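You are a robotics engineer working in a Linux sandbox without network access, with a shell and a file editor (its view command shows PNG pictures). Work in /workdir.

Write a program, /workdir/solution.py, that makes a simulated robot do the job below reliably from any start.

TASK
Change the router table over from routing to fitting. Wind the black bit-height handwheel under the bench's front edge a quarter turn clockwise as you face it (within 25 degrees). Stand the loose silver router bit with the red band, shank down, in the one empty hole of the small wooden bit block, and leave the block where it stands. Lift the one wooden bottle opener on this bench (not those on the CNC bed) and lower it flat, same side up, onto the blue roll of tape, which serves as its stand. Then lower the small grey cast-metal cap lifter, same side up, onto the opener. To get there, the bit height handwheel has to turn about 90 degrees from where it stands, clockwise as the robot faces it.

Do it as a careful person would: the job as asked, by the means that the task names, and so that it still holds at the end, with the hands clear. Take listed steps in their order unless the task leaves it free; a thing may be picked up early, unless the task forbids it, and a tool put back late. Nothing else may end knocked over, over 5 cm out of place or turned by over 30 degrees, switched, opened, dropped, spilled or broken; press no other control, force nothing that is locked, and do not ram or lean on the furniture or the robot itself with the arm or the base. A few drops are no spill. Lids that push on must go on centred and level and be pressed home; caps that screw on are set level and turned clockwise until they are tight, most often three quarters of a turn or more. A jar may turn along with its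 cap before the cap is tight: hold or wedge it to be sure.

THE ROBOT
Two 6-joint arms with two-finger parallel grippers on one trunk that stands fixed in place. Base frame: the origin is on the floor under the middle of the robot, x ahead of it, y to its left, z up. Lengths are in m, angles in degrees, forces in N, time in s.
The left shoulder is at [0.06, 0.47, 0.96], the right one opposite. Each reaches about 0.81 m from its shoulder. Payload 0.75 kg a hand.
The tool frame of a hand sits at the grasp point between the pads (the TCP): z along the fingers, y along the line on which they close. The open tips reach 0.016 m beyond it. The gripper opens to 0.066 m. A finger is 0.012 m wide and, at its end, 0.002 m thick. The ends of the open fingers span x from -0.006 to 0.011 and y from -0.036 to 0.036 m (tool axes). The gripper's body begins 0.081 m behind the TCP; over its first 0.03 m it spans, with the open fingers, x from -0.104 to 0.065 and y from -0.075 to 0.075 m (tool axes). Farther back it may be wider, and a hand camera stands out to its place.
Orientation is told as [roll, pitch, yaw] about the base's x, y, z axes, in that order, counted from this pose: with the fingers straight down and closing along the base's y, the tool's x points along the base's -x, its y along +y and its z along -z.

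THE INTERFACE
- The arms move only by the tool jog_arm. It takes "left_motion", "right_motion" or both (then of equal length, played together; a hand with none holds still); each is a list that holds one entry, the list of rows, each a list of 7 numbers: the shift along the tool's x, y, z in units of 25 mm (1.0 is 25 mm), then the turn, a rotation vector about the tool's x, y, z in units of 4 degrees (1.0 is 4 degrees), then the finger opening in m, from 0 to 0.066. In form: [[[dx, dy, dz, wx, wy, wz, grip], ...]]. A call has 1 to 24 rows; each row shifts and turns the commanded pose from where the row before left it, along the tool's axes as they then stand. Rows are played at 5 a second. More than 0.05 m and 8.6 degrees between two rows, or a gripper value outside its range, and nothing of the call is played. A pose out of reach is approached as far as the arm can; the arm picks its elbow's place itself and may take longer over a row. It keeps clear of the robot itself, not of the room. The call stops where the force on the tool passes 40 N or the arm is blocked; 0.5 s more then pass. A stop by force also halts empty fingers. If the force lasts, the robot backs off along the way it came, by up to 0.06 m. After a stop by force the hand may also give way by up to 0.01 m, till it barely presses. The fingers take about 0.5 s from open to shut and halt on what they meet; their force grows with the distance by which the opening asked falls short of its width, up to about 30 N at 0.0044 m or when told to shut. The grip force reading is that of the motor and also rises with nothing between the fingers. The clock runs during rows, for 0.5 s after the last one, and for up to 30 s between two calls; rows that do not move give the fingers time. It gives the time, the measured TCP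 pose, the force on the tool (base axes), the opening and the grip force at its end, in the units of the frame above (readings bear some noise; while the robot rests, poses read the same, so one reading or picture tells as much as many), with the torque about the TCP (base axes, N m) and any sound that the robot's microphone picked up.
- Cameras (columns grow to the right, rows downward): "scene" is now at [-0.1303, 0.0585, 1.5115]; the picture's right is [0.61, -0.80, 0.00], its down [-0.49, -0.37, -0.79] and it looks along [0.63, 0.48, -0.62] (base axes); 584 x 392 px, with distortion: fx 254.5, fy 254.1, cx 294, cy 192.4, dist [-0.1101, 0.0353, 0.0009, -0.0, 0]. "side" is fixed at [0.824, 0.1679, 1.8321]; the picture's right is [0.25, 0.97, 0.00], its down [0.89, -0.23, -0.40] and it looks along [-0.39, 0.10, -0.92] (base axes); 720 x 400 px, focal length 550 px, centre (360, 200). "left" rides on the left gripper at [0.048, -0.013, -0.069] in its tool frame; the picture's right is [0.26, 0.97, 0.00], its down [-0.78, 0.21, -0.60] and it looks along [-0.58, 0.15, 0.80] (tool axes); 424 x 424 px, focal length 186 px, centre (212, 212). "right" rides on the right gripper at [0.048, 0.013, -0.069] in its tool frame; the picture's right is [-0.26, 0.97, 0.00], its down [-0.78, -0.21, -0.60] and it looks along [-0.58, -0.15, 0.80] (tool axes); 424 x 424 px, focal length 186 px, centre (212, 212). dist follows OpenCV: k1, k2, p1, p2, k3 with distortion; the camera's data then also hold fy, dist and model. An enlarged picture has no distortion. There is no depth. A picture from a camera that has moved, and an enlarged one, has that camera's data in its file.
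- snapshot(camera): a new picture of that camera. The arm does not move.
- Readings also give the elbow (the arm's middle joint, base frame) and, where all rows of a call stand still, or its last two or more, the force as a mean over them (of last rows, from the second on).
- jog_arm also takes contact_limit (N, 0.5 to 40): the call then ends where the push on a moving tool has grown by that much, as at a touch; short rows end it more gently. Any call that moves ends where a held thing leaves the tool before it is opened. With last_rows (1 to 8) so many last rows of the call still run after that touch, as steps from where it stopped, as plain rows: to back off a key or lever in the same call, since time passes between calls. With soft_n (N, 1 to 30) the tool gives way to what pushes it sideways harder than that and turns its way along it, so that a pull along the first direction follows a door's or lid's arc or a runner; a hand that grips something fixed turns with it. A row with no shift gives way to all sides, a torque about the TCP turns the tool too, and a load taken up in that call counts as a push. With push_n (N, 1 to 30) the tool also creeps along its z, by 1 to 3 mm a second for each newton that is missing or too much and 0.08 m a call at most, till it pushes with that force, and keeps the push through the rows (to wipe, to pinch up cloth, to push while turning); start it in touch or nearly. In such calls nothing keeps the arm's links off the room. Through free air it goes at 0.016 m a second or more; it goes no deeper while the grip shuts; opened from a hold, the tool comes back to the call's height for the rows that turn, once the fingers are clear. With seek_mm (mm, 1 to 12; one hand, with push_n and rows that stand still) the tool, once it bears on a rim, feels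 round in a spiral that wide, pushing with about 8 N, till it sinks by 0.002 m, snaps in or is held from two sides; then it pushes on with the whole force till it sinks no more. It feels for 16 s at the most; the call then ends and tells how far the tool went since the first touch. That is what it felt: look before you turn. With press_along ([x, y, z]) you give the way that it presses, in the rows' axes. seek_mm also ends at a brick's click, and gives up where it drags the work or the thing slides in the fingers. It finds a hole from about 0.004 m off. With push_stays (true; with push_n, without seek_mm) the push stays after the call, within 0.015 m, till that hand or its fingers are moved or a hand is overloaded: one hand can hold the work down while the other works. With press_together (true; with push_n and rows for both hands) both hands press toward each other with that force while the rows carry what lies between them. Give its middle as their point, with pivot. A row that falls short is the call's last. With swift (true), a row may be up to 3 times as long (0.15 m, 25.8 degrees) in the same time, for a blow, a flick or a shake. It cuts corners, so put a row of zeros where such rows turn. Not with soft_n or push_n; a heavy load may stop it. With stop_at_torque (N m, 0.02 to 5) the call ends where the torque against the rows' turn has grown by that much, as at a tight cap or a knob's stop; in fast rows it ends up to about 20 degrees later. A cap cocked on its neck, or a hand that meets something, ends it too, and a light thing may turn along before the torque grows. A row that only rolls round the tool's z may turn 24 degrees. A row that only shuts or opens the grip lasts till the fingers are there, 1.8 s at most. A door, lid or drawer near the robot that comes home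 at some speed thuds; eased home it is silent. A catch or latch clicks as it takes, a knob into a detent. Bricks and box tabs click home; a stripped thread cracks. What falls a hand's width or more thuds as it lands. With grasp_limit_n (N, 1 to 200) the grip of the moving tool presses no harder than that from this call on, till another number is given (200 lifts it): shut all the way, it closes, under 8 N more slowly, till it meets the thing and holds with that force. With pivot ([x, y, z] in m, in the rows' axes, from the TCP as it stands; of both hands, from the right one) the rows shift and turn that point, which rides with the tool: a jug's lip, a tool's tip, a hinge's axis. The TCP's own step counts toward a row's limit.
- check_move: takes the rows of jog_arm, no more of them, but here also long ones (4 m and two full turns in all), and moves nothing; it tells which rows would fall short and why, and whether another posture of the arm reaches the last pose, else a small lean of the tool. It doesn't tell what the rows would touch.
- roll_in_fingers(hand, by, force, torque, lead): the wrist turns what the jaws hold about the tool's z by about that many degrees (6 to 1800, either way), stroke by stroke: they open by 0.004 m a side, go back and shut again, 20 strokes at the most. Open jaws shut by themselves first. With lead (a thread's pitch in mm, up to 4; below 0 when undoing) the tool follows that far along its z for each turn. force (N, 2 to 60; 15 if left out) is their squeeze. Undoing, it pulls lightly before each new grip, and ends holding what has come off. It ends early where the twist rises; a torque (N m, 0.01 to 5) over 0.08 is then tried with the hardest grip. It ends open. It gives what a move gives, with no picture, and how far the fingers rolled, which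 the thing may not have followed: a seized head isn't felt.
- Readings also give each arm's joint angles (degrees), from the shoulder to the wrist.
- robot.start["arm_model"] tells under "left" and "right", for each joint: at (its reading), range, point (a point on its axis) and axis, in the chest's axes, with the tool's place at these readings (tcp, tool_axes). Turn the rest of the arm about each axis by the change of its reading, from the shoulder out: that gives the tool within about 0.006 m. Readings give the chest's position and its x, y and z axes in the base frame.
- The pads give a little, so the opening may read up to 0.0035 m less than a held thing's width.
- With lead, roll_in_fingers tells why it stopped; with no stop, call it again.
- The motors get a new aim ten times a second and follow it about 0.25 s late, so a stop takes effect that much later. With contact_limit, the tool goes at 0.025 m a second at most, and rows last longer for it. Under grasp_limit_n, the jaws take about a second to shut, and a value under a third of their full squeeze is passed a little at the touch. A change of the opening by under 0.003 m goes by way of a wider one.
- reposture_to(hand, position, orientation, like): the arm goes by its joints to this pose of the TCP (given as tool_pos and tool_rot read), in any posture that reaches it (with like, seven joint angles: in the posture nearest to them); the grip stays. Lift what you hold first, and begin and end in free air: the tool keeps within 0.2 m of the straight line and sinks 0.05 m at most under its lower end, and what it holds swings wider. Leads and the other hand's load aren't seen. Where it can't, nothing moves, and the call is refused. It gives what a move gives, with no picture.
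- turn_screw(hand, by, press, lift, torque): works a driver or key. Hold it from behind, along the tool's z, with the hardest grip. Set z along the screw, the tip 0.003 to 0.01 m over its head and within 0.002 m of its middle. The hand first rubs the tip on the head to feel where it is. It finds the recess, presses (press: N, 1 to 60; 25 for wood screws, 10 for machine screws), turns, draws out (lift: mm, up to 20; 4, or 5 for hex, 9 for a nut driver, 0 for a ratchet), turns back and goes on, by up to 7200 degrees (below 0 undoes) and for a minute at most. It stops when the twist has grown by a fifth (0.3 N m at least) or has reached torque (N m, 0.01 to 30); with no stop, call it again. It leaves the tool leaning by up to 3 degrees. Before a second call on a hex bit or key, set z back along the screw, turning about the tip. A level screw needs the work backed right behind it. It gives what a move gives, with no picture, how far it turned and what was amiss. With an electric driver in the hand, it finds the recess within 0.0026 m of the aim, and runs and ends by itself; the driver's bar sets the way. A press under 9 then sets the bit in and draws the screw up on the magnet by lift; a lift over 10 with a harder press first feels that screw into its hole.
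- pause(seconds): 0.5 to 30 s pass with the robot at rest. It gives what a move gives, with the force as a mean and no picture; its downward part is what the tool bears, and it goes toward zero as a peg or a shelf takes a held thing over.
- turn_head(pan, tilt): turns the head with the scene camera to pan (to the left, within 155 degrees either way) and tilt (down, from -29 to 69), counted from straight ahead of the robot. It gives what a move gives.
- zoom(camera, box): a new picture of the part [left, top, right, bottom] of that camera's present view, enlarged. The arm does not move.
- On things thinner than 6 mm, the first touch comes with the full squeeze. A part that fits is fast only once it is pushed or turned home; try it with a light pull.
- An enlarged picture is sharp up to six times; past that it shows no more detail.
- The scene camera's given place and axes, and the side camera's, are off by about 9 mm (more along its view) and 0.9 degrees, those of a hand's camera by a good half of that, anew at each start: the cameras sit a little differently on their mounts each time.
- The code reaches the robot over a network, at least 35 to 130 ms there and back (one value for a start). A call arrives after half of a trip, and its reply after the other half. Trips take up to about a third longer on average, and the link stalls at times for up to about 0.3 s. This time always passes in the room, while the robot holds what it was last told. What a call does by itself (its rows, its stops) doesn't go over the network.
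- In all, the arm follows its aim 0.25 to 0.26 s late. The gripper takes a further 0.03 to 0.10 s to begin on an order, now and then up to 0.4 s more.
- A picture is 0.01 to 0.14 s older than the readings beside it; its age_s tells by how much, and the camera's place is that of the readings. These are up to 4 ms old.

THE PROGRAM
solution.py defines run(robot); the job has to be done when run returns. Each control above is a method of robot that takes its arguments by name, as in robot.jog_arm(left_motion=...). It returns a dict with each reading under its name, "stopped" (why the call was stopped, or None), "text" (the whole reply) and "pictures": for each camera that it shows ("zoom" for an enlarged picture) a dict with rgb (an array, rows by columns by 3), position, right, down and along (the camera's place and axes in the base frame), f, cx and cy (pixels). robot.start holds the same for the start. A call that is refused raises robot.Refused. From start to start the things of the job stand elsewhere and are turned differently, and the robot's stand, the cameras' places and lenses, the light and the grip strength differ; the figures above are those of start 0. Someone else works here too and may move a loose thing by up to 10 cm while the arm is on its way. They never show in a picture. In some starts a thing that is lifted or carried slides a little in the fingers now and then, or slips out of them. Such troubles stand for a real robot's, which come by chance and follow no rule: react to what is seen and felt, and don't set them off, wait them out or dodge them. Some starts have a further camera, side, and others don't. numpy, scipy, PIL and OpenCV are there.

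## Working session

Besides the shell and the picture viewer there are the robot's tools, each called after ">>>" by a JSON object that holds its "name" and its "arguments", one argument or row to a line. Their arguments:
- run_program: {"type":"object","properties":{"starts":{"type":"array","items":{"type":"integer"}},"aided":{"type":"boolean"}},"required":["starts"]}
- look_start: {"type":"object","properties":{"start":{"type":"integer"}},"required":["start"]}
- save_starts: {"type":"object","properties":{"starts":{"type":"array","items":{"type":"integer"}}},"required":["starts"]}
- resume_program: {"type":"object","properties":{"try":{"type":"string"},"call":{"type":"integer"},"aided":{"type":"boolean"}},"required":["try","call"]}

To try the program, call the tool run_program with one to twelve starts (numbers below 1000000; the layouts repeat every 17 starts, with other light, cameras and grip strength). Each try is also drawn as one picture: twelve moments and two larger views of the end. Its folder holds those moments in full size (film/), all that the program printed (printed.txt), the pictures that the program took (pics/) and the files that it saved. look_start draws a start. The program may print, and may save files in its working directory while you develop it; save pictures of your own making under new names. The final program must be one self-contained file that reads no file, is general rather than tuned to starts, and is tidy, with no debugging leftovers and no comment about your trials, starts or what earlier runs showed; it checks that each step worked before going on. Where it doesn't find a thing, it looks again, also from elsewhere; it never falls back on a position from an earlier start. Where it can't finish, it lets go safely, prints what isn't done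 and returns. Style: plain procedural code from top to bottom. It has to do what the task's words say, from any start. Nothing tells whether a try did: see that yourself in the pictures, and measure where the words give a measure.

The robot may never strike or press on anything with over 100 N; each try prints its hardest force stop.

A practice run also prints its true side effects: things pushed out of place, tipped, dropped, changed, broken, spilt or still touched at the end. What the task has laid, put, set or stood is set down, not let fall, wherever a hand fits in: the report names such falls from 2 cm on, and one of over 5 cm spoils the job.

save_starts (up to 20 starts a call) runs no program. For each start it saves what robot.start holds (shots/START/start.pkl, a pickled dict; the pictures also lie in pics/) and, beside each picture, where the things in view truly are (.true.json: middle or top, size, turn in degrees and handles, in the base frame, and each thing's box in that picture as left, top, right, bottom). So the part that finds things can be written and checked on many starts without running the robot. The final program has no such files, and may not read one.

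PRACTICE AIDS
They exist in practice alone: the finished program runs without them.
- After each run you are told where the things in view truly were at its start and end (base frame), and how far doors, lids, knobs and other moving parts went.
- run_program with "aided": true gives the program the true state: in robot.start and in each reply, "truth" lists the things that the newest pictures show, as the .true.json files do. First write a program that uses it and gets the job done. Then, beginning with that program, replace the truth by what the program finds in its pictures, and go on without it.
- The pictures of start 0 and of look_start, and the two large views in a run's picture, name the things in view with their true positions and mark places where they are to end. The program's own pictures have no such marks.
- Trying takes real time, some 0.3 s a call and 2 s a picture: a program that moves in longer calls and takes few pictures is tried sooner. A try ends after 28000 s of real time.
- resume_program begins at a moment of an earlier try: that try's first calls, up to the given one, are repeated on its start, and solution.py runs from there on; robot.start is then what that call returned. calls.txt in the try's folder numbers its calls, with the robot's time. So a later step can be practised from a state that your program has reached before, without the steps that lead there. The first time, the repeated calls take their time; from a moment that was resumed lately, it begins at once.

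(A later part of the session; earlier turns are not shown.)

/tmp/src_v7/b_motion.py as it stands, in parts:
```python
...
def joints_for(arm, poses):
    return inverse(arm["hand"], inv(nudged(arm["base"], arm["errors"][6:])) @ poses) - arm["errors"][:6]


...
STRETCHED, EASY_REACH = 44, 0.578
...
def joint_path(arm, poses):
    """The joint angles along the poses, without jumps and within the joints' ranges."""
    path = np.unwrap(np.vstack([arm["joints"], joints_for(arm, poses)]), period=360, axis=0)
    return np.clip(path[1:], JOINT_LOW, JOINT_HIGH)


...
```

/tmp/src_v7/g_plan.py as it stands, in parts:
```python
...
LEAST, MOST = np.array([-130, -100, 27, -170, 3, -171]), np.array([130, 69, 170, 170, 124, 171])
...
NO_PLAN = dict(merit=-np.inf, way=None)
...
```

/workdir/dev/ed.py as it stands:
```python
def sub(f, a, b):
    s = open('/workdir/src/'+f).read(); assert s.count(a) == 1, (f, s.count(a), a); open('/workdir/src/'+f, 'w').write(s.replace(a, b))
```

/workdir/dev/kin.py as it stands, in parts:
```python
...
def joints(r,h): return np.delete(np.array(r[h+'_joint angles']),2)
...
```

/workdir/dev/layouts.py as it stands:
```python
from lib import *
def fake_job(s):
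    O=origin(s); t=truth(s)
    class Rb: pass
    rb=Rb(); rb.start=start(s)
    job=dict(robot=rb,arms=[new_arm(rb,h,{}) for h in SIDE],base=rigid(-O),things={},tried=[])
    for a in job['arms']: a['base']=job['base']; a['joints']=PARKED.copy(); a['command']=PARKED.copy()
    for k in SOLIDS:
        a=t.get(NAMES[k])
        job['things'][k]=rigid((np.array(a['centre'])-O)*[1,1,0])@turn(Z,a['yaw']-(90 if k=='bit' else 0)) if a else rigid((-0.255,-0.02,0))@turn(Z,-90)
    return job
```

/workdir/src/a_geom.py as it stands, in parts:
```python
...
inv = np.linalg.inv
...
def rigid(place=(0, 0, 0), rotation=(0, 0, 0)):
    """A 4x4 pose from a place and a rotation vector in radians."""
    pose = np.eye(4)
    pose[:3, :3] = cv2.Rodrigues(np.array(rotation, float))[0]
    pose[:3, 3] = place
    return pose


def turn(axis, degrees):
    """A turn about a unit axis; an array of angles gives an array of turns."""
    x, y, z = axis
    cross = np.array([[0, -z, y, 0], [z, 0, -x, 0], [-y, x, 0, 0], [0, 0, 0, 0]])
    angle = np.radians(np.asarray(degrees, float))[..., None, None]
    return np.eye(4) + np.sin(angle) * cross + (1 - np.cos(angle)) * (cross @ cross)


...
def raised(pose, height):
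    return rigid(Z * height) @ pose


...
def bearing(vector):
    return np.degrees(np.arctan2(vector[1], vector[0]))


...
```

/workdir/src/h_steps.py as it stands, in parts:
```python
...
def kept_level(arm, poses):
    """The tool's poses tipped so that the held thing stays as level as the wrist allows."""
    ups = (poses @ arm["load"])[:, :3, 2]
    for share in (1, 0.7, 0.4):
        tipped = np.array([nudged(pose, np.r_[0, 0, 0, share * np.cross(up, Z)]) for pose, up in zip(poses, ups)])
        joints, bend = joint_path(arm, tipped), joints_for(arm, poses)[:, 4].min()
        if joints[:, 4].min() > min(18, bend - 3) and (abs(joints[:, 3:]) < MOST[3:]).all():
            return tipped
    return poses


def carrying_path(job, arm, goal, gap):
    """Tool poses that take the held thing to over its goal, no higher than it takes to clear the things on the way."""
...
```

>>> {"name": "run_program", "arguments": {
  "starts": [4,6,30,0,15,11],
  "aided": true
}}

```text
start 4: the program ran to its end; ended at 266 s after 208 calls; force stops 0; side effects: none; picture: runs/035_start4/film.png
truly, at the start (base frame, m): bit height handwheel middle [0.425, -0.21, 0.749], turned to -0.0 degrees (shut 0.0, open 360.0); straight bit middle [0.522, 0.093, 0.834], turned 90.0 degrees; fourth bit hole top [0.57, -0.026, 0.838], turned 0.0 degrees; rounded bottle opener middle [0.5, 0.36, 0.839], turned -90.0 degrees; masking tape middle [0.661, 0.271, 0.842], turned -92.0 degrees; cast cap lifter middle [0.628, 0.157, 0.841], turned 175.0 degrees; ball-nose bit middle [0.57, -0.002, 0.871], turned 0.0 degrees; v-groove bit middle [0.57, 0.022, 0.869], turned 0.0 degrees; end mill middle [0.57, 0.046, 0.871], turned 0.0 degrees; bit block middle [0.57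, 0.01, 0.845], turned -90.0 degrees
truly, at the end (base frame, m): bit height handwheel middle [0.425, -0.21, 0.749], turned to -0.0 degrees (shut 0.0, open 360.0); straight bit middle [0.522, 0.093, 0.834], turned 90.0 degrees; fourth bit hole top [0.57, -0.026, 0.838], turned 0.0 degrees; rounded bottle opener middle [0.662, 0.27, 0.864], turned 5.0 degrees; masking tape middle [0.661, 0.271, 0.842], turned -92.0 degrees; cast cap lifter middle [0.628, 0.157, 0.841], turned 175.0 degrees
truly, parts that move: bit height handwheel turns from 0 (shut) to 360 (open) degrees: -0 at the start, -0 to -0 on the way, -0 at the end; outfeed featherboard knob turns from 0 (shut) to 180 (open) degrees: 0 at the start, 0 to 0 on the way, 0 at the end; outfeed featherboard slides from 0 (shut) to 22 (open) mm: 0 at the start, 0 to 0 on the way, 0 at the end; round-over bit turns from 0 (shut) to 360 (open) degrees: 0 at the start, 0 to 0 on the way, 0 at the end; outfeed fence knob turns from 0 (shut) to 180 (open) degrees: 0 at the start, 0 to 0 on the way, 0 at the end; guide bearing turns from 0 (shut) to 360 (open) degrees: 0 at the start, 0 to 0 on the way, 0 at the end
{'d': [0.12076491068437624, 0.08143697863030668], 'm': [np.False_, np.True_]}
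True

start 6: the program ran to its end; ended at 325 s after 245 calls; force stops 0; side effects: none; picture: runs/035_start6/film.png
truly, at the start (base frame, m): bit height handwheel middle [0.325, -0.21, 0.749], turned to -0.0 degrees (shut 0.0, open 360.0); straight bit middle [0.422, 0.093, 0.834], turned 90.0 degrees; fourth bit hole top [0.47, -0.026, 0.838], turned 0.0 degrees; rounded bottle opener middle [0.4, 0.36, 0.839], turned -90.0 degrees; masking tape middle [0.541, 0.295, 0.842], turned -90.0 degrees; cast cap lifter middle [0.541, 0.154, 0.841], turned 29.0 degrees; v-groove bit middle [0.47, 0.022, 0.869], turned 0.0 degrees; ball-nose bit middle [0.47, -0.002, 0.871], turned 0.0 degrees; end mill middle [0.47, 0.046, 0.871], turned 0.0 degrees; bit block middle [0.47, 0.01, 0.845], turned -90.0 degrees
truly, at the end (base frame, m): bit height handwheel middle [0.325, -0.21, 0.749], turned to -0.0 degrees (shut 0.0, open 360.0); straight bit middle [0.422, 0.093, 0.834], turned 90.0 degrees; fourth bit hole top [0.47, -0.026, 0.838], turned 0.0 degrees; rounded bottle opener middle [0.544, 0.29, 0.864], turned 1.0 degrees; masking tape middle [0.542, 0.294, 0.842], turned -90.0 degrees; cast cap lifter middle [0.541, 0.154, 0.841], turned 29.0 degrees
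truly, parts that move: bit height handwheel turns from 0 (shut) to 360 (open) degrees: -0 at the start, -0 to -0 on the way, -0 at the end; outfeed featherboard knob turns from 0 (shut) to 180 (open) degrees: 0 at the start, 0 to 0 on the way, 0 at the end; outfeed featherboard slides from 0 (shut) to 22 (open) mm: 0 at the start, 0 to 0 on the way, 0 at the end; round-over bit turns from 0 (shut) to 360 (open) degrees: 0 at the start, 0 to 0 on the way, 0 at the end; router fence slides from 0 (shut) to 113 (open) mm: 0 at the start, 0 to 0 on the way, 0 at the end; guide bearing turns from 0 (shut) to 360 (open) degrees: 0 at the start, 0 to 0 on the way, 0 at the end
{'d': [0.13169035909404708, 0.07424592500002584], 'm': [np.False_, np.True_]}
True

start 30: the program ran to its end; ended at 314 s after 216 calls; force stops 0; side effects: none; picture: runs/035_start30/film.png
truly, at the start (base frame, m): bit height handwheel middle [0.325, -0.51, 0.749], turned to -0.0 degrees (shut 0.0, open 360.0); straight bit middle [0.422, -0.207, 0.834], turned 90.0 degrees; fourth bit hole top [0.47, -0.326, 0.838], turned 0.0 degrees; rounded bottle opener middle [0.425, 0.187, 0.839], turned 179.0 degrees; masking tape middle [0.541, -0.005, 0.842], turned -90.0 degrees; cast cap lifter middle [0.516, -0.146, 0.841], turned -171.0 degrees; v-groove bit middle [0.47, -0.278, 0.869], turned 0.0 degrees; ball-nose bit middle [0.47, -0.302, 0.871], turned 0.0 degrees; end mill middle [0.47, -0.254, 0.871], turned 0.0 degrees; bit block middle [0.47, -0.29, 0.845], turned -90.0 degrees; round-over bit middle [0.725, -0.27, 0.826], turned to 0.0 degrees (shut 0.0, open 360.0)
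truly, at the end (base frame, m): bit height handwheel middle [0.325, -0.51, 0.749], turned to -0.0 degrees (shut 0.0, open 360.0); straight bit middle [0.422, -0.207, 0.834], turned 90.0 degrees; fourth bit hole top [0.47, -0.326, 0.838], turned 0.0 degrees; rounded bottle opener middle [0.541, -0.008, 0.864], turned 5.0 degrees; masking tape middle [0.542, -0.005, 0.842], turned -90.0 degrees; cast cap lifter middle [0.516, -0.146, 0.841], turned -171.0 degrees
truly, parts that move: bit height handwheel turns from 0 (shut) to 360 (open) degrees: -0 at the start, -0 to -0 on the way, -0 at the end; round-over bit turns from 0 (shut) to 360 (open) degrees: 0 at the start, 0 to 0 on the way, 0 at the end; outfeed featherboard knob turns from 0 (shut) to 180 (open) degrees: 0 at the start, 0 to 0 on the way, 0 at the end; outfeed featherboard slides from 0 (shut) to 22 (open) mm: 0 at the start, 0 to 0 on the way, 0 at the end; guide bearing turns from 0 (shut) to 360 (open) degrees: 0 at the start, 0 to 0 on the way, 0 at the end
{'d': [0.1238270471318888, 0.06341387376515313], 'm': [np.False_, np.False_]}
True

start 0: the program ran to its end; ended at 687 s after 406 calls; force stops 7, the hardest at 40 N; side effects: none; picture: runs/035_start0/film.png
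truly, at the start (base frame, m): bit height handwheel middle [0.475, 0.04, 0.749], turned to -0.0 degrees (shut 0.0, open 360.0); straight bit middle [0.572, 0.342, 0.834], turned 90.0 degrees; fourth bit hole top [0.62, 0.224, 0.838], turned 0.0 degrees; rounded bottle opener middle [0.55, 0.61, 0.839], turned -90.0 degrees; masking tape middle [0.691, 0.545, 0.842], turned -90.0 degrees; cast cap lifter middle [0.583, 0.406, 0.841], turned 103.0 degrees; end mill middle [0.62, 0.296, 0.871], turned 0.0 degrees; v-groove bit middle [0.62, 0.272, 0.869], turned 0.0 degrees; ball-nose bit middle [0.62, 0.248, 0.871], turned 0.0 degrees; bit block middle [0.62, 0.26, 0.845], turned -90.0 degrees
truly, at the end (base frame, m): bit height handwheel middle [0.475, 0.04, 0.749], turned to -0.0 degrees (shut 0.0, open 360.0); straight bit middle [0.572, 0.342, 0.834], turned 90.0 degrees; fourth bit hole top [0.62, 0.224, 0.838], turned 0.0 degrees; rounded bottle opener middle [0.693, 0.546, 0.864], turned -60.0 degrees; masking tape middle [0.699, 0.546, 0.842], turned -92.0 degrees; cast cap lifter middle [0.583, 0.406, 0.841], turned 103.0 degrees
truly, parts that move: bit height handwheel turns from 0 (shut) to 360 (open) degrees: -0 at the start, -0 to -0 on the way, -0 at the end; round-over bit turns from 0 (shut) to 360 (open) degrees: 0 at the start, 0 to 0 on the way, 0 at the end; outfeed featherboard knob turns from 0 (shut) to 180 (open) degrees: 0 at the start, 0 to 0 on the way, 0 at the end; outfeed featherboard slides from 0 (shut) to 22 (open) mm: 0 at the start, 0 to 0 on the way, 0 at the end; guide bearing turns from 0 (shut) to 360 (open) degrees: 0 at the start, 0 to 0 on the way, 0 at the end
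{'d': [0.14606437252525686, 0.08210474981593968], 'm': [np.False_, np.True_]}
True

start 15: the program ran to its end; ended at 237 s after 184 calls; force stops 0; side effects: none; picture: runs/035_start15/film.png
truly, at the start (base frame, m): bit height handwheel middle [0.425, -0.21, 0.749], turned to -0.0 degrees (shut 0.0, open 360.0); straight bit middle [0.522, 0.092, 0.834], turned 90.0 degrees; fourth bit hole top [0.57, -0.026, 0.838], turned 0.0 degrees; rounded bottle opener middle [0.5, 0.36, 0.839], turned -90.0 degrees; masking tape middle [0.659, 0.325, 0.842], turned -83.0 degrees; cast cap lifter middle [0.552, 0.161, 0.841], turned 94.0 degrees; v-groove bit middle [0.57, 0.022, 0.869], turned 0.0 degrees; ball-nose bit middle [0.57, -0.002, 0.871], turned 0.0 degrees; bit block middle [0.57, 0.01, 0.845], turned -90.0 degrees
truly, at the end (base frame, m): bit height handwheel middle [0.425, -0.21, 0.749], turned to -0.0 degrees (shut 0.0, open 360.0); straight bit middle [0.522, 0.092, 0.834], turned 90.0 degrees; fourth bit hole top [0.57, -0.026, 0.838], turned 0.0 degrees; rounded bottle opener middle [0.66, 0.324, 0.864], turned -62.0 degrees; masking tape middle [0.66, 0.325, 0.842], turned -84.0 degrees; cast cap lifter middle [0.552, 0.161, 0.841], turned 94.0 degrees
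truly, parts that move: bit height handwheel turns from 0 (shut) to 360 (open) degrees: -0 at the start, -0 to -0 on the way, -0 at the end; outfeed featherboard knob turns from 0 (shut) to 180 (open) degrees: 0 at the start, 0 to 0 on the way, 0 at the end; outfeed featherboard slides from 0 (shut) to 22 (open) mm: 0 at the start, 0 to 0 on the way, 0 at the end; round-over bit turns from 0 (shut) to 360 (open) degrees: 0 at the start, 0 to 0 on the way, 0 at the end; guide bearing turns from 0 (shut) to 360 (open) degrees: 0 at the start, 0 to 0 on the way, 0 at the end
{'d': [0.12662253356288047, 0.06003792547655532], 'm': [np.True_, np.False_]}
True

start 11: the program ran to its end; ended at 260 s after 210 calls; force stops 0; side effects: none; picture: runs/035_start11/film.png
truly, at the start (base frame, m): bit height handwheel middle [0.525, -0.01, 0.749], turned to -0.0 degrees (shut 0.0, open 360.0); straight bit middle [0.622, 0.292, 0.834], turned 90.0 degrees; fourth bit hole top [0.67, 0.174, 0.838], turned 0.0 degrees; rounded bottle opener middle [0.564, 0.569, 0.839], turned 89.0 degrees; masking tape middle [0.737, 0.564, 0.842], turned 10.0 degrees; cast cap lifter middle [0.645, 0.365, 0.841], turned -160.0 degrees; ball-nose bit middle [0.67, 0.198, 0.871], turned 0.0 degrees
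truly, at the end (base frame, m): bit height handwheel middle [0.525, -0.01, 0.749], turned to -0.0 degrees (shut 0.0, open 360.0); straight bit middle [0.622, 0.292, 0.834], turned 90.0 degrees; fourth bit hole top [0.67, 0.174, 0.838], turned 0.0 degrees; rounded bottle opener middle [0.74, 0.565, 0.864], turned 34.0 degrees; masking tape middle [0.738, 0.563, 0.842], turned 10.0 degrees; cast cap lifter middle [0.645, 0.365, 0.841], turned -160.0 degrees
truly, parts that move: bit height handwheel turns from 0 (shut) to 360 (open) degrees: -0 at the start, -0 to -0 on the way, -0 at the end; outfeed featherboard knob turns from 0 (shut) to 180 (open) degrees: 0 at the start, 0 to 0 on the way, 0 at the end; outfeed featherboard slides from 0 (shut) to 22 (open) mm: 0 at the start, 0 to 0 on the way, 0 at the end; guide bearing turns from 0 (shut) to 360 (open) degrees: 0 at the start, 0 to 0 on the way, 0 at the end; round-over bit turns from 0 (shut) to 360 (open) degrees: 0 at the start, 0 to 0 on the way, 0 at the end
{'d': [0.123448045122952, 0.08375869195950561], 'm': [np.False_, np.False_]}
True
```

```bash
cd /workdir; grep -E "PLAN|STOP|gripped|lifted|LOOSEN|things|legs" runs/035_start0/log.txt | sed -E "s/things.*('opener': \([^)]*\)).*missing/\1 missing/; s/\"left joints allow[^\"]*\"//" | cut -c1-230 | head -90
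```

```text
   3    9.6   legs 2 29.5355 [ 0.0109  2.5419 -1.0805 -0.1648  0.6879  0.1422] [-4.9, -8.4, -5.2]
  20   24.8 'opener': (-0.3253, 0.3295, 0.0, -90) missing []
  25   24.8 'opener': (-0.3253, 0.3295, 0.0, -90) missing []
  25   24.8 PLAN opener place -0.0392 left (0, -22, 4, 0) [-0.184   0.2647  0.025 ] -50 [0.81 0.71 1.  ]
  44   66.4 gripped opener 0.05 30.0
  47   70.0 lifted opener 0.05 2.5835
  51   76.5 LOOSEN False
  71  103.1 'opener': (-0.2926, 0.3289, 0.0103, -84) missing []
  76  103.1 'opener': (-0.2941, 0.3284, 0.0104, -84) missing []
  76  103.1 PLAN opener place 0.2209 left (0, -28, 0, 0) [-0.1837  0.2647  0.025 ] -54 [0.62 0.56 1.  ]
  86  128.0 gripped opener 0.0544 30.1
  89  131.6 lifted opener 0.0536 12.4856
  98  139.7 'opener': (-0.2957, 0.3288, 0.0135, -84) missing []
  98  139.7 PLAN opener place 0.1562 left (0, -30, 4, 0) [-0.1835  0.2647  0.025 ] -54 [0.89 0.8  1.  ]
 106  154.7 gripped opener 0.0507 29.7
 109  158.3 lifted opener 0.05 12.5507
 118  165.8 'opener': (-0.2971, 0.3287, 0.0137, -84) missing []
 118  165.8 PLAN opener place 0.1367 left (0, -28, 0, 0) [-0.1835  0.2647  0.025 ] -44 [1. 1. 1.]
 126  180.7 gripped opener 0.05 30.2
 129  184.3 lifted opener 0.0496 9.7407
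 132  196.8 STOP [ -32.7318   54.8817   34.866    24.084    97.8349 -110.6591] 0.0098 [, 'stops so far: 1, the hardest at 40 N', 'stopped in row 3 (left hand): the force on the tool passed its limit at 40 N (the readings are from 
 132  196.8   legs 9 34.7822 [ 0.0828  0.3608  1.3412  0.5544 -1.2298  0.2104] [-3.1, -2.5, -1.0]
 133  200.1 STOP [ -32.3398   54.1743   33.5481   24.8938   97.899  -108.6339] 0.0122 [, 'stops so far: 2, the hardest at 40 N', 'stopped in row 13 (left hand): the force on the tool passed its limit at 40 N (the readings are from
 133  200.1   legs 5 34.8127 [ 0.8922 -0.1538  5.0119  0.3743 -4.7687  2.7523] [-24.2, -15.2, -7.4]
 135  207.9   legs 5 33.2605 [ 0.0449  0.5529  0.826  -0.0032 -0.2303 -0.1459] [3.8, 3.3, -4.3]
 138  212.7 STOP [ -29.9647   51.903    34.7951   25.3341   94.201  -100.9635] 0.0214 [, 'stops so far: 3, the hardest at 40 N', 'stopped in row 14 (left hand): the force on the tool passed its limit at 40 N (the readings are from
 138  212.7   legs 3 34.7107 [ 0.0766  1.2094  5.5366  0.4632 -4.7051  0.3229] [-27.4, -16.0, -7.8]
 139  218.3   legs 4 34.6672 [-0.1888  0.9416  0.763   0.0269 -0.3801 -0.2359] [-21.5, -13.2, -7.3]
 139  218.3 LOOSEN True
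 146  228.7   legs 3 33.559 [-0.1064  1.5821 -0.3595 -0.4553  0.1778 -0.2227] [-17.2, -12.3, -4.7]
 147  231.9   legs 2 37.0434 [-0.0946  0.299   0.9897 -0.4274 -0.4828 -0.2177] [-12.1, -8.9, -1.9]
 156  260.2   legs 7 34.9177 [ 1.1151  0.1654 -0.9654 -0.6023  0.4889  1.0156] [0.6, 1.0, -0.8]
 164  261.0 'opener': (-0.2534, 0.3135, 0.0195, -77) missing ['tape']
 171  261.0 'opener': (-0.253, 0.3141, 0.0189, -77) missing ['tape']
 171  261.0 PLAN opener place -0.0917 left (0, -28, 0, 0) [-0.1835  0.2647  0.025 ] -47 [1. 1. 1.]
 180  281.7 gripped opener 0.0551 30.0
 183  285.3 lifted opener 0.054 18.4873
 197  301.5 'opener': (-0.2537, 0.3182, 0.0192, -77) missing ['tape']
 197  301.5 PLAN opener place -0.3667 left (0, -32, 4, 0) [-0.1835  0.2647  0.025 ] -57 [1. 1. 1.]
 208  324.2 gripped opener 0.0507 28.9
 211  327.8 lifted opener 0.0503 15.4376
 214  342.5   legs 9 37.7888 [ 0.0025 -0.2263 -0.1637  0.2165  0.1257  0.1574] [-3.2, -0.1, -3.3]
 219  358.4   legs 10 31.4221 [-0.0645 -0.7523  0.6779  0.5327 -0.2595 -0.6176] [-5.7, -3.3, -4.5]
 232  390.9   legs 9 29.2762 [-0.0711 -0.4977  0.2942 -0.3047  0.104  -0.1234] [5.6, 6.0, 7.4]
 239  390.9 'opener': (-0.2337, 0.3026, 0.025, -70) missing ['tape']
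 246  390.9 'opener': (-0.2338, 0.3026, 0.025, -70) missing ['tape']
 246  390.9 PLAN opener place -1.0419 left (0, -28, 4, 0) [-0.1835  0.2647  0.025 ] -60 [0.56 1.   1.  ]
 254  412.5   legs 5 39.9782 [-0.0152 -0.3124  0.3367 -0.1092 -0.406  -0.1269] [-3.8, -2.3, -0.7]
 256  416.2 gripped opener 0.0496 30.0
 259  419.9 lifted opener 0.0496 1.7893
 261  428.1   legs 6 39.3012 [ 0.1261 -0.3182 -0.0267  0.1715 -0.1371  0.018 ] [15.6, 8.6, -0.4]
 265  437.2 STOP [-24.8474  55.0315  36.3077  25.8881  85.1853 -87.4768] 0.0182 [, 'stops so far: 4, the hardest at 40 N', 'stopped in row 8 (left hand): the force on the tool passed its limit at 40 N (the readings are from after 
 265  437.2   legs 5 36.0799 [-0.08    0.2107 -0.0991  0.3298  0.2118 -0.1087] [-22.5, -9.6, -4.3]
 266  442.9   legs 4 35.9147 [-0.0147  1.0704  0.5567  0.1649 -0.1268 -0.3651] [-9.5, -4.5, -3.4]
 270  451.9   legs 5 32.66 [-0.1076  1.0183  0.251   0.1215  0.17    0.0001] [5.6, 2.7, -1.5]
 274  459.7   legs 4 28.5388 [-0.0033  0.8881  0.4361  0.0385  0.0542  0.0908] [-2.0, -0.3, -0.9]
 277  465.6   legs 3 27.9693 [-0.0372  1.3269 -0.6892 -0.0683  0.7128  0.3702] [-5.5, -3.5, -3.9]
 283  473.9   legs 2 29.578 [-0.0273  0.1003  0.4131 -0.0658  0.2148 -0.1392] [22.6, 13.2, -0.6]
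 285  479.8   legs 3 29.2487 [ 0.0198  0.0765  0.1072 -0.314   0.1491 -0.1358] [25.3, 15.5, 0.8]
 288  488.1   legs 5 25.971 [ 0.0447 -0.3898  0.2036 -0.4397 -0.0193 -0.088 ] [24.9, 15.9, 1.0]
 294  512.4   legs 11 25.7674 [ 1.3542  0.8051 -1.215  -1.2243  0.7856  1.0584] [5.3, 5.6, 3.2]
 302  513.3 'opener': (-0.2312, 0.3014, 0.025, -69) missing ['tape']
 309  513.3 'opener': (-0.2312, 0.3014, 0.025, -69) missing ['tape']
 309  513.3 PLAN opener place -1.3429 left (0, -28, 4, 0) [-0.1835  0.2647  0.025 ] -59 [0.51 1.   1.  ]
 317  535.1   legs 5 38.9314 [-0.0072  0.1211  0.573   0.2009 -0.3327 -0.1967] [-18.1, -10.5, -1.6]
 322  544.8 gripped opener 0.05 30.1
 325  548.4 lifted opener 0.05 4.0635
 327  555.5 STOP [-29.7892  57.0244  33.2823  28.9308  91.731  -98.2775] 0.0274 [, 'stops so far: 5, the hardest at 40 N', 'stopped in row 4 (left hand): the force on the tool passed its limit at 40 N (the readings are from after 
 327  555.5   legs 8 33.2082 [ 1.7896 -1.2504  3.1562  0.9888 -4.3212  3.8588] [-31.3, -18.4, -5.0]
 328  558.1 STOP [-29.0333  54.9366  33.6659  29.5754  90.4089 -96.7533] 0.0162 [, 'stops so far: 6, the hardest at 40 N', 'stopped in row 10 (left hand): the force on the tool passed its limit at 40 N (the readings are from after
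 328  558.1   legs 5 33.2823 [ 1.429   0.7727  2.8994  0.3542 -3.5473  3.1236] [-5.0, -3.5, -1.0]
 330  565.9 STOP [-28.9726  57.1867  30.9036  29.594   91.3831 -96.1784] 0.0132 [, 'stops so far: 7, the hardest at 40 N', 'stopped in row 7 (left hand): the force on the tool passed its limit at 40 N (the readings are from after 
 330  565.9   legs 8 31.5842 [ 1.1243 -0.1184  3.0187  0.3103 -2.9228  2.3848] [-23.7, -13.4, -6.9]
 332  575.3   legs 6 28.5294 [-0.0134  0.7038 -0.0329 -0.3038  0.1231  0.385 ] [-16.9, -9.7, -8.2]
 343  594.2   legs 2 34.8934 [ 0.0317  0.0705  0.3228 -0.4263 -0.2204  0.1255] [-7.6, -5.1, -3.3]
 347  610.8   legs 7 34.5989 [ 1.7518  0.2086 -0.8542 -1.3143  0.5083  1.5355] [3.7, 6.2, 6.9]
 355  611.7 'opener': (-0.2288, 0.3007, 0.025, -69) missing ['tape']
 362  611.7 'opener': (-0.2288, 0.3007, 0.025, -69) missing ['tape']
 362  611.7 PLAN opener place -1.6551 left (0, -28, 4, 0) [-0.1835  0.2647  0.025 ] -59 [0.45 1.   1.  ]
 370  633.8   legs 5 37.8825 [ 0.0386 -0.2048  0.4621  0.2295 -0.3728 -0.045 ] [5.0, 3.1, 1.4]
 372  639.0   legs 2 40.994 [ 0.0191 -0.1325 -0.529   0.0429  0.2103  0.182 ] [-18.3, -10.1, -3.4]
 374  642.5 gripped opener 0.0496 29.7
 377  646.1 lifted opener 0.0496 1.5415
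 378  651.1   legs 3 36.0165 [-0.0575 -0.0704 -0.4399  0.6853  0.131   0.1923] [-1.8, -1.4, -4.7]
 382  659.8   legs 5 39.8565 [-0.0843  0.1805 -1.1443  0.5151  0.7394  0.2794] [8.7, 3.9, -1.4]
 399  685.6   legs 3 43.8822 [-0.0165 -0.0388 -0.2489  0.      0.2877 -0.0165] [4.7, 5.5, 4.1]
 406  685.6 'opener': (-0.1828, 0.265, 0.025, -59) missing ['tape']
```

```bash
cd /workdir; awk '$1>=208 && $1<=348' runs/035_start0/log.txt | grep -E "sag|lifted|gripped|move|support|STOP" | cut -c1-150
```

```text
 208  324.2 gripped opener 0.0507 28.9
 209  326.7   move left [-0.2848  0.4148  0.0597] miss [-0.6542  0.5507 -3.4326] [ 0.0291 -0.0695  0.0796]
 211  327.8 lifted opener 0.0503 15.4376
 216  343.7   sag 0.0244 0.0235 0.05 [-0.2131  0.1977  0.0231]
 221  359.5   sag 0.0124 0.0358 0.05 [-0.1988  0.1919  0.0275]
 224  363.4   move left [-0.271   0.3976  0.0575] miss [-0.2627  0.5165 -0.7789] [ 0.0291 -0.0695  0.0796]
 225  365.6   move left [-0.271   0.3976  0.0475] miss [1.0707 1.1128 3.0352] [ 0.0291 -0.0695  0.0796]
 227  369.9   move left [-0.2705  0.3983  0.074 ] miss [1.4134 0.8587 3.4069] [ 0.0291 -0.0695  0.0796]
 249  403.2   move left [-0.292   0.3956  0.0913] miss [ 0.8781 -0.2269  0.7781] [ 0.0291 -0.0695  0.0796]
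 254  412.5   move left [-0.2695  0.3961  0.0693] miss [-0.2959 -0.7594 -1.1623] [ 0.0291 -0.0695  0.0796]
 255  414.8   move left [-0.2695  0.3961  0.0463] miss [1.2545 0.2049 0.1437] [ 0.0291 -0.0695  0.0796]
 256  416.2 gripped opener 0.0496 30.0
 257  418.8   move left [-0.2695  0.3961  0.0661] miss [ 0.026   0.7256 -4.0394] [ 0.0291 -0.0695  0.0796]
 259  419.9 lifted opener 0.0496 1.7893
 263  429.3   sag 0.014 0.0104 0.0496 [-0.1632  0.183   0.0362]
 265  437.2 STOP [-24.8474  55.0315  36.3077  25.8881  85.1853 -87.4768] 0.0182 ["left joints allow a turn about the tool's z of: [80.0, -260.0]", 'st
 268  444.0   sag 0.0297 0.0307 0.0496 [-0.1183  0.166   0.0294]
 272  453.0   sag 0.001 0.0313 0.0496 [-0.1336  0.1697  0.055 ]
 276  460.9   sag 0.0023 0.031 0.0496 [-0.1655  0.1833  0.0546]
 279  466.9   sag 0.0029 0.0305 0.0496 [-0.1912  0.1899  0.0536]
 282  470.9   move left [-0.2681  0.3954  0.0583] miss [ 2.3726  0.4294 10.0836] [ 0.0291 -0.0695  0.0796]
 283  473.9   move left [-0.2681  0.3954  0.0583] miss [1.9772 0.6236 3.105 ] [0.0013 0.4281 0.0832]
 284  475.7   move left [-0.2681  0.3954  0.0583] miss [0.7838 0.3251 0.6265] [-0.0124  0.4783  0.2897]
 285  479.8   move left [-0.2681  0.3954  0.0483] miss [ 1.2446 -0.0877  1.8557] [-0.0124  0.4783  0.2897]
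 288  488.1   move left [-0.267   0.3954  0.0762] miss [ 0.522  -0.6157 -2.0274] [-0.0124  0.4783  0.2897]
 312  525.8   move left [-0.2905  0.394   0.0913] miss [-0.0528 -0.1018 -0.7977] [0. 0. 0.]
 317  535.1   move left [-0.2673  0.3948  0.0693] miss [0.4623 0.875  3.8872] [0. 0. 0.]
 318  537.0   move left [-0.2673  0.3948  0.0693] miss [ 0.577   0.3711 -2.1879] [-0.0036  0.0606  0.2865]
 319  539.4   move left [-0.2673  0.3948  0.0463] miss [-0.4404 -0.069  -2.565 ] [-0.0036  0.0606  0.2865]
 320  541.3   move left [-0.2673  0.3948  0.0463] miss [ 0.7589  0.5323 -1.8852] [-0.0242 -0.0166  0.2181]
 321  543.4   move left [-0.2673  0.3948  0.0463] miss [ 0.0677 -0.7563 -0.954 ] [-0.0493 -0.0514  0.1357]
 322  544.8 gripped opener 0.05 30.1
 323  547.3   move left [-0.267   0.3941  0.0732] miss [-0.5022  1.2288  1.3428] [-0.0493 -0.0514  0.1357]
 325  548.4 lifted opener 0.05 4.0635
 327  555.5 STOP [-29.7892  57.0244  33.2823  28.9308  91.731  -98.2775] 0.0274 ["left joints allow a turn about the tool's z of: [70.0, -270.0]", 'st
 328  558.1 STOP [-29.0333  54.9366  33.6659  29.5754  90.4089 -96.7533] 0.0162 ["left joints allow a turn about the tool's z of: [70.0, -270.0]", 'st
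 330  565.9 STOP [-28.9726  57.1867  30.9036  29.594   91.3831 -96.1784] 0.0132 ["left joints allow a turn about the tool's z of: [70.0, -270.0]", 'st
 334  576.4   sag 0.0027 0.0164 0.05 [-0.188   0.1892  0.0521]
 337  580.5   move left [-0.2651  0.3911  0.0535] miss [ 1.5739 -0.3121  5.397 ] [-0.0493 -0.0514  0.1357]
 338  582.3   move left [-0.2651  0.3911  0.0535] miss [ 0.9637 -0.1093  7.2986] [-0.0811  0.169   0.2071]
 339  585.0   move left [-0.2651  0.3911  0.0435] miss [ 1.9016  0.6769 11.2896] [-0.0493 -0.0514  0.1357]
 340  587.2   move left [-0.2651  0.3911  0.0435] miss [ 1.1293 -0.0301  5.5106] [-0.0501  0.358   0.411 ]
 342  591.3   move left [-0.2632  0.3904  0.0761] miss [ 1.3535 -1.115  11.7591] [-0.0501  0.358   0.411 ]
 343  594.2   move left [-0.2632  0.3904  0.0761] miss [ 0.7584 -0.6318  3.1755] [-0.0355  0.8741  0.4251]
```

```bash
cd /workdir; ls dev; cat dev/mc.py; cat dev/tl.py
```

```text
b1.py
b2.py
b3.py
b4.py
b5.py
debug.py
dig.py
e1.py
e10.py
e11.py
e12.py
e13.py
e14.py
e15.py
e2.py
e20.py
e21.py
e22.py
e23.py
e24.py
e25.py
e26.py
e3.py
e4.py
e5.py
e6.py
e7.py
e8.py
e9.py
ed.py
eye.pkl
f1.py
f2.py
g1.py
h1.py
h2.py
h3.py
h4.py
h5.py
h6.py
hand.pkl
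hand2.pkl
j1.py
j2.py
kin.py
lay.py
layouts.py
lib.py
m0.py
mc.py
mc2.py
mcv.py
o1.py
o2.py
pp.py
pw.py
sh.py
stub.py
t.py
t2.py
t3.py
t4.py
t_b.py
t_b2.py
t_b3.py
t_f.py
t_l.py
t_l2.py
t_l3.py
t_m.py
t_p.py
t_sight.py
t_v.py
td.py
tilts.py
tl.py
tools.py
vis.py
w13.py
from layouts import *
def free(job,k):
    g=obstacles(job,[k]); p=job['things'][k]
    return gaps(g,carried(p,body_of(k)))[0][1:].min()>0.004 and p[0,3]>FRONT_EDGE+0.025
def one(n,want=False):
    rng=np.random.default_rng(n); s=n%17; job=fake_job(s)
    for a in job['arms']: a['calibrated']=True
    stage,k=[('bit','bit'),('opener','opener'),('opener','tape'),('opener','lifter'),('bit','block'),('opener','opener'),('lifter','lifter')][n//17%7]
    out=[]; worst=1
    for st,f in (('bit',plan_bit),('opener',plan_opener),('lifter',plan_lifter)):
      if st==stage:
        old=job['things'][k]
        for _ in range(100):
            d=carried(turn(Z,rng.uniform(0,360)),X*rng.uniform(.05,.1)); job['things'][k]=rigid(d)@old
            if free(job,k): break
        else: job['things'][k]=old
        out.append('%s moved %s'%(k,d[:2].round(3)))
        if want: return job
      if st=='bit' and stage!='bit': del job['things']['bit']; continue
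      for i in range(6):
        p=f(job)
        if p is NO_PLAN: out.append('FAIL '+st); worst=-9; break
        out.append('%s%s %.1f %s%s (%.2f %.2f %d)%s'%(p['name'][:2],dict(place='!',drag='>').get(p['way'],'~'),p['merit'],p['arm']['hand'][0],str(p['grasp']['tag']).replace(' ',''),*p['goal'][:2,3],bearing(p['goal'][:2,2 if st=='bit' and (p['way']=='place') else 0]),' %s'%p['why'] if p['why'].min()<0.3 else ''))
        worst=min(worst,p['why'].min()); job['things'][p['name']]=p['goal']
        if (p['way']=='place'): break
      else: worst=-8
      if worst<-7 or st=='bit' and k=='bit': break
      if st=='bit': del job['things']['bit']
    return '%.2f n%d L%d %s'%(worst,n,s,' | '.join(out))
if __name__=='__main__':
    import multiprocessing as mp
    cv2.setNumThreads(0)
    ns=range(int(sys.argv[2]),int(sys.argv[3])) if sys.argv[1]=='r' else [int(a) for a in sys.argv[1:]]
    for r in mp.Pool(2).imap(one,ns): print(r,flush=True)
from layouts import *
for s in range(17):
    job=fake_job(s); del job['things']['bit']
    for i in range(3):
        p=plan_opener(job)
        if p['way']=='place': break
        job['things'][p['name']]=p['goal']
    arm=p['arm']; g=p['grasp']['pose']; a=joints_for(arm,job['things']['opener']@g); b=joints_for(arm,p['goal']@g)
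    T=[true_pose(arm,j,arm['errors'])@inv(g) for j in np.linspace(a,b,9)]
    lev=np.array([rigid((t@g)[:3,3])@turn(Z,bearing(t[:2,0]))@rigid(-g[:3,3])@g for t in T])
    print(s,i,p['grasp']['tag'],round(bearing(job['things']['opener'][:2,0])),round(bearing(p['goal'][:2,0])),'pitch',np.degrees([np.arcsin(t[2,0]) for t in T]).round()[[2,4,6]],'roll',np.degrees([np.arcsin(t[2,1]) for t in T]).round()[[2,4,6]],'level comfort',comfort(arm,lev).min().round(2),joints_for(arm,lev)[:,4].max().round())
```

```bash
cd /workdir; cat > dev/el.py <<'EOF'
from layouts import *
def one(s):
    job=fake_job(s); out=[]
    for st,f in (('bit',plan_bit),('opener',plan_opener),('lifter',plan_lifter)):
      for i in range(6):
        p=f(job)
        if p is NO_PLAN: out.append('FAIL '+st); break
        arm,g,n=p['arm'],p['grasp'],p['name']; arm['calibrated']=True
        a=joints_for(arm,job['things'][n]@g['pose']); b=joints_for(arm,p['goal']@g['held']); lo=''
        if p['way']!='swivel':
            A=dict(arm,joints=joints_for(arm,raised(job['things'][n]@g['pose'],.02)),holds=n,load=inv(g['held'])@rigid((-.1,0,0))@turn(Y,3*(n=='opener'))@rigid((.1,0,0)),width=g['width'])
            lo='/%d'%joints_for(arm,carrying_path(job,A,p['goal'],.02))[:,2].min()
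        out.append('%s%s %.2f %s%s %d>%d e%d-%d%s'%(n[:2],dict(place='!').get(p['way'],'~'),p['merit'],arm['hand'][0],str(g['tag']).replace(' ',''),bearing(job['things'][n][:2,0]),bearing(p['goal'][:2,2 if st=='bit' and (p['way']=='place') else 0]),a[2],b[2],lo))
        job['things'][n]=p['goal']
        if p['way']=='place': break
      if st=='bit': del job['things']['bit']
    return 'L%d %s'%(s,' | '.join(out))
if __name__=='__main__':
    import multiprocessing as mp
    cv2.setNumThreads(0)
    for r in mp.Pool(2).imap(one,range(17)): print(r,flush=True)
EOF
OMP_NUM_THREADS=1 python3 dev/el.py
```

```text
L0 bi~ 0.11 l(180,35,-5,0) 0>59 e98-85/85 | bi! 0.92 l(0,24,0,0) 59>-135 e75-49/46 | op! 0.05 l(0,-24,4,0) -90>-50 e45-59/40 | li! 0.65 l(0,30,0,0) 103>143 e81-52/50
L1 bi~ 0.29 l(0,-45,0,0) 0>-90 e77-52/52 | bi! 0.76 r(0,26,0,0) -90>-119 e48-48/46 | op! 0.64 l(0,-32,0,0) -90>-29 e74-92/71 | li! 0.73 l(0,-35,0,0) -29>-29 e54-62/51
L2 bi~ 0.60 r(0,-45,0,0) 0>-75 e50-54/46 | bi! 0.99 r(0,30,0,0) -75>-89 e52-65/51 | op! 0.47 l(0,-28,0,0) 85>-5 e54-86/50 | li! 0.75 l(180,-30,0,0) 169>169 e71-55/53
L3 bi~ 0.67 r(180,35,0,0) 0>-45 e67-94/62 | bi! 0.99 r(0,30,0,0) -45>-89 e66-96/65 | op! 0.71 l(0,-32,0,0) -90>-90 e121-77/76 | li! 0.78 l(0,-20,0,0) -110>-110 e50-56/46
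L4 bi~ 0.53 l(180,35,0,0) 0>-75 e71-72/67 | bi! 0.91 r(0,30,0,0) -75>-105 e54-65/53 | op! 0.39 l(0,-32,0,0) -90>10 e94-89/90 | li! 0.75 l(180,-30,0,0) 175>175 e53-61/47
L5 bi~ 0.67 r(180,35,0,0) 0>-45 e67-94/62 | bi! 0.99 r(0,30,0,0) -45>-89 e66-96/65 | op! 0.71 l(0,-32,0,0) -90>-90 e125-77/77 | li! 0.83 l(180,-5,0,0) 176>176 e71-53/51
L6 bi~ 0.62 l(180,35,0,0) 0>-30 e92-52/48 | bi! 0.90 r(0,28,0,0) -30>-89 e51-83/50 | op! 0.57 l(0,-32,0,0) -90>0 e118-123/114 | li! 0.83 l(0,-5,0,0) 29>29 e51-75/46
L7 bi~ 0.62 l(180,35,0,0) 0>-30 e92-52/48 | bi! 0.90 r(0,28,0,0) -30>-89 e51-83/50 | op! 0.63 l(0,-28,0,0) -90>-29 e119-121/117 | li! 0.83 l(0,-5,0,0) -57>-57 e54-69/49
L8 bi~ 0.53 l(180,35,0,0) 0>-75 e71-53/52 | bi! 0.91 r(0,30,0,0) -75>-105 e70-65/59 | op~ 0.24 l(180,0,0,0) -178>-108 e50-85 | op! 0.66 l(0,-30,0,0) -108>-58 e62-85/59 | li! 0.67 l(0,-25,0,0) -98>-58 e58-53/50
L9 bi~ 0.17 r(0,-30,-10,0) 0>75 e85-78/77 | bi! 0.98 r(0,34,0,0) 75>-135 e51-53/46 | op! 0.73 r(0,-28,0,0) 2>22 e70-107/70 | li! 0.28 r(270,-25,0,0) 103>103 e41-79/39
L10 bi~ 0.59 r(0,-45,0,0) 0>-75 e49-54/46 | bi! 0.99 r(0,30,0,0) -75>-89 e52-65/51 | op! 0.26 l(0,-28,-4,0) 93>43 e49-64/44 | li! 0.66 l(180,-50,0,0) -174>-164 e51-79/50
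L11 bi~ 0.44 l(180,35,0,0) 0>59 e81-72/72 | bi! 0.89 l(0,30,0,0) 59>-160 e49-50/46 | op! 0.67 l(0,-32,0,0) 89>39 e74-70/72 | li! 0.72 l(180,-40,0,0) -160>-160 e82-53/51
L12 bi~ 0.59 r(0,-45,0,0) 0>-75 e49-54/46 | bi! 0.99 r(0,30,0,0) -75>-89 e52-65/51 | op! 0.52 l(0,-32,0,0) -90>-20 e96-96/94 | li! 0.66 l(0,-50,0,0) -3>7 e54-75/52
L13 bi~ 0.67 r(180,35,0,0) 0>59 e115-110/104 | bi! 0.99 r(0,30,0,0) 59>-89 e75-104/74 | op~ 0.08 l(0,0,0,0) 179>-151 e62-83 | op! 0.39 l(0,-28,0,0) -151>-1 e60-55/56 | li! 0.63 r(180,-40,0,-15) -171>-171 e90-52/50
L14 bi~ 0.53 l(180,35,0,0) 0>-75 e69-60/60 | bi! 0.91 r(0,30,0,0) -75>-89 e88-76/71 | op! 0.57 l(0,-30,0,0) -89>-9 e111-109/107 | li! 0.48 l(180,-25,12,15) 69>69 e52-63/47
L15 bi~ 0.53 l(180,35,0,0) 0>-75 e71-53/52 | bi! 0.91 r(0,30,0,0) -75>-105 e70-65/59 | op! 0.73 l(0,-32,0,0) -90>-70 e94-66/66 | li! 0.70 l(0,25,0,0) 94>114 e69-50/48
L16 bi~ 0.68 r(180,35,0,0) 0>-30 e57-96/50 | bi! 0.99 r(0,30,0,0) -30>-89 e64-102/63 | op! 0.64 l(0,-32,0,0) -90>-59 e132-122/122 | li! 0.85 l(0,0,0,0) 179>179 e83-77/75
```

```bash
cd /workdir/dev; cat > /tmp/e.py <<'EOF'
from ed import sub
sub('h_steps.py','''    """The tool's poses tipped so that the held thing stays as level as the wrist allows."""
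    ups = (poses @ arm["load"])[:, :3, 2]
''','''    """The tool's poses tipped so that the held thing stays as level as the elbow and the wrist allow."""
    ups = (poses @ arm["load"])[:, :3, 2]
    least_bends = np.minimum([STRETCHED, 18], joints_for(arm, poses)[:, [2, 4]].min(0) - 3)
''')
sub('h_steps.py','''        joints, bend = joint_path(arm, tipped), joints_for(arm, poses)[:, 4].min()
        if joints[:, 4].min() > min(18, bend - 3) and (abs(joints[:, 3:]) < MOST[3:]).all():''','''        joints = joint_path(arm, tipped)
        if (joints[:, [2, 4]] > least_bends).all() and (abs(joints[:, 3:]) < MOST[3:]).all():''')
EOF
python3 -c "exec(open('/tmp/e.py').read())"; cd ..; cat dev/e24.py; ./build.sh dev/e24.py
```

```text
def run(robot):
    robot = Spy(robot)
    job = dict(robot=robot, things={}, tried=[], undone=list(STEPS))
    job["arms"] = [new_arm(robot, hand, job["things"]) for hand in SIDE]
    for arm in job["arms"]: park(arm)
    find_table(job); look_around(job, list(SOLIDS))
    rng=np.random.default_rng(int(robot.start["pictures"]["scene"]["rgb"].sum()))
    def plan_for(job):
        for _ in range(30):
            goal=rigid((rng.uniform(-.155,-.095),rng.uniform(0.0,.17),0))@turn(Z,rng.uniform(0,360))
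            if body_room(obstacles(job,["lifter"]),"lifter",[goal],0.02)[0]<.5: continue
            p=best_transfer(job,"place","lifter",PLACING["lifter"],goal[None],np.zeros(1))
            if p["merit"]>-.3: return p
        return NO_PLAN
    for k in range(4):
        arm,goal=fetch(job,["lifter"],plan_for)
        if arm is None: break
        if carry(job,arm,goal): set_down(job,arm,goal)
        put_back(job,arm); park(arm)
        view,views=next(outlooks(job))
        robot.snapshot(camera="scene")
        for v in views: keep("bw",v,things=dict(job["things"]))
        keep("bc",zoom(view,goal[:3,3],0.22),things=dict(job["things"]))
1808 solution.py
```

>>> {"name": "run_program", "arguments": {
  "starts": [3,23],
  "aided": true
}}

```text
start 3: the program ran to its end; ended at 347 s after 184 calls; force stops 5, the hardest at 40 N; side effects: none; picture: runs/036_start3/film.png
truly, at the start (base frame, m): bit height handwheel middle [0.325, -0.31, 0.749], turned to -0.0 degrees (shut 0.0, open 360.0); straight bit middle [0.422, -0.007, 0.834], turned 90.0 degrees; fourth bit hole top [0.47, -0.126, 0.838], turned 0.0 degrees; rounded bottle opener middle [0.4, 0.26, 0.839], turned -90.0 degrees; masking tape middle [0.56, 0.295, 0.842], turned 101.0 degrees; cast cap lifter middle [0.472, 0.062, 0.841], turned -110.0 degrees; v-groove bit middle [0.47, -0.078, 0.869], turned 0.0 degrees; ball-nose bit middle [0.47, -0.102, 0.871], turned 0.0 degrees; end mill middle [0.47, -0.054, 0.871], turned 0.0 degrees; bit block middle [0.47, -0.09, 0.845], turned -90.0 degrees; round-over bit middle [0.725, -0.07, 0.826], turned to 0.0 degrees (shut 0.0, open 360.0)
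truly, at the end (base frame, m): bit height handwheel middle [0.325, -0.31, 0.749], turned to -0.0 degrees (shut 0.0, open 360.0); straight bit middle [0.422, -0.007, 0.834], turned 90.0 degrees; fourth bit hole top [0.47, -0.126, 0.838], turned 0.0 degrees; rounded bottle opener middle [0.4, 0.26, 0.839], turned -90.0 degrees; masking tape middle [0.56, 0.295, 0.842], turned 101.0 degrees; cast cap lifter middle [0.622, 0.055, 0.841], turned 113.0 degrees
truly, parts that move: bit height handwheel turns from 0 (shut) to 360 (open) degrees: -0 at the start, -0 to -0 on the way, -0 at the end; round-over bit turns from 0 (shut) to 360 (open) degrees: 0 at the start, 0 to 0 on the way, 0 at the end; outfeed featherboard knob turns from 0 (shut) to 180 (open) degrees: 0 at the start, 0 to 0 on the way, 0 at the end; outfeed featherboard slides from 0 (shut) to 22 (open) mm: 0 at the start, 0 to 0 on the way, 0 at the end; guide bearing turns from 0 (shut) to 360 (open) degrees: 0 at the start, 0 to 0 on the way, 0 at the end; router fence slides from 0 (shut) to 113 (open) mm: 0 at the start, 0 to 0 on the way, 0 at the end; infeed featherboard knob turns from 0 (shut) to 180 (open) degrees: 0 at the start, 0 to 0 on the way, 0 at the end; infeed featherboard slides from 0 (shut) to 22 (open) mm: 0 at the start, 0 to 0 on the way, 0 at the end

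start 23: the program ran to its end; ended at 265 s after 166 calls; force stops 1, the hardest at 40 N; side effects: none; picture: runs/036_start23/film.png
truly, at the start (base frame, m): bit height handwheel middle [0.325, -0.21, 0.749], turned to -0.0 degrees (shut 0.0, open 360.0); straight bit middle [0.422, 0.093, 0.834], turned 90.0 degrees; fourth bit hole top [0.47, -0.026, 0.838], turned 0.0 degrees; rounded bottle opener middle [0.4, 0.36, 0.839], turned -90.0 degrees; masking tape middle [0.541, 0.295, 0.842], turned -90.0 degrees; cast cap lifter middle [0.541, 0.154, 0.841], turned 29.0 degrees; ball-nose bit middle [0.47, -0.002, 0.871], turned 0.0 degrees; v-groove bit middle [0.47, 0.022, 0.869], turned 0.0 degrees; end mill middle [0.47, 0.046, 0.871], turned 0.0 degrees; bit block middle [0.47, 0.01, 0.845], turned -90.0 degrees
truly, at the end (base frame, m): bit height handwheel middle [0.325, -0.21, 0.749], turned to -0.0 degrees (shut 0.0, open 360.0); straight bit middle [0.422, 0.093, 0.834], turned 90.0 degrees; fourth bit hole top [0.47, -0.026, 0.838], turned 0.0 degrees; rounded bottle opener middle [0.4, 0.36, 0.839], turned -90.0 degrees; masking tape middle [0.541, 0.295, 0.842], turned -90.0 degrees; cast cap lifter middle [0.584, 0.068, 0.841], turned 179.0 degrees
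truly, parts that move: bit height handwheel turns from 0 (shut) to 360 (open) degrees: -0 at the start, -0 to -0 on the way, -0 at the end; outfeed featherboard knob turns from 0 (shut) to 180 (open) degrees: 0 at the start, 0 to 0 on the way, 0 at the end; round-over bit turns from 0 (shut) to 360 (open) degrees: 0 at the start, 0 to 0 on the way, 0 at the end; outfeed featherboard slides from 0 (shut) to 22 (open) mm: 0 at the start, 0 to 0 on the way, 0 at the end; router fence slides from 0 (shut) to 113 (open) mm: 0 at the start, 0 to 0 on the way, 0 at the end; infeed featherboard knob turns from 0 (shut) to 180 (open) degrees: 0 at the start, 0 to 0 on the way, 0 at the end; infeed featherboard slides from 0 (shut) to 22 (open) mm: 0 at the start, 0 to 0 on the way, 0 at the end; guide bearing turns from 0 (shut) to 360 (open) degrees: 0 at the start, 0 to 0 on the way, 0 at the end
```

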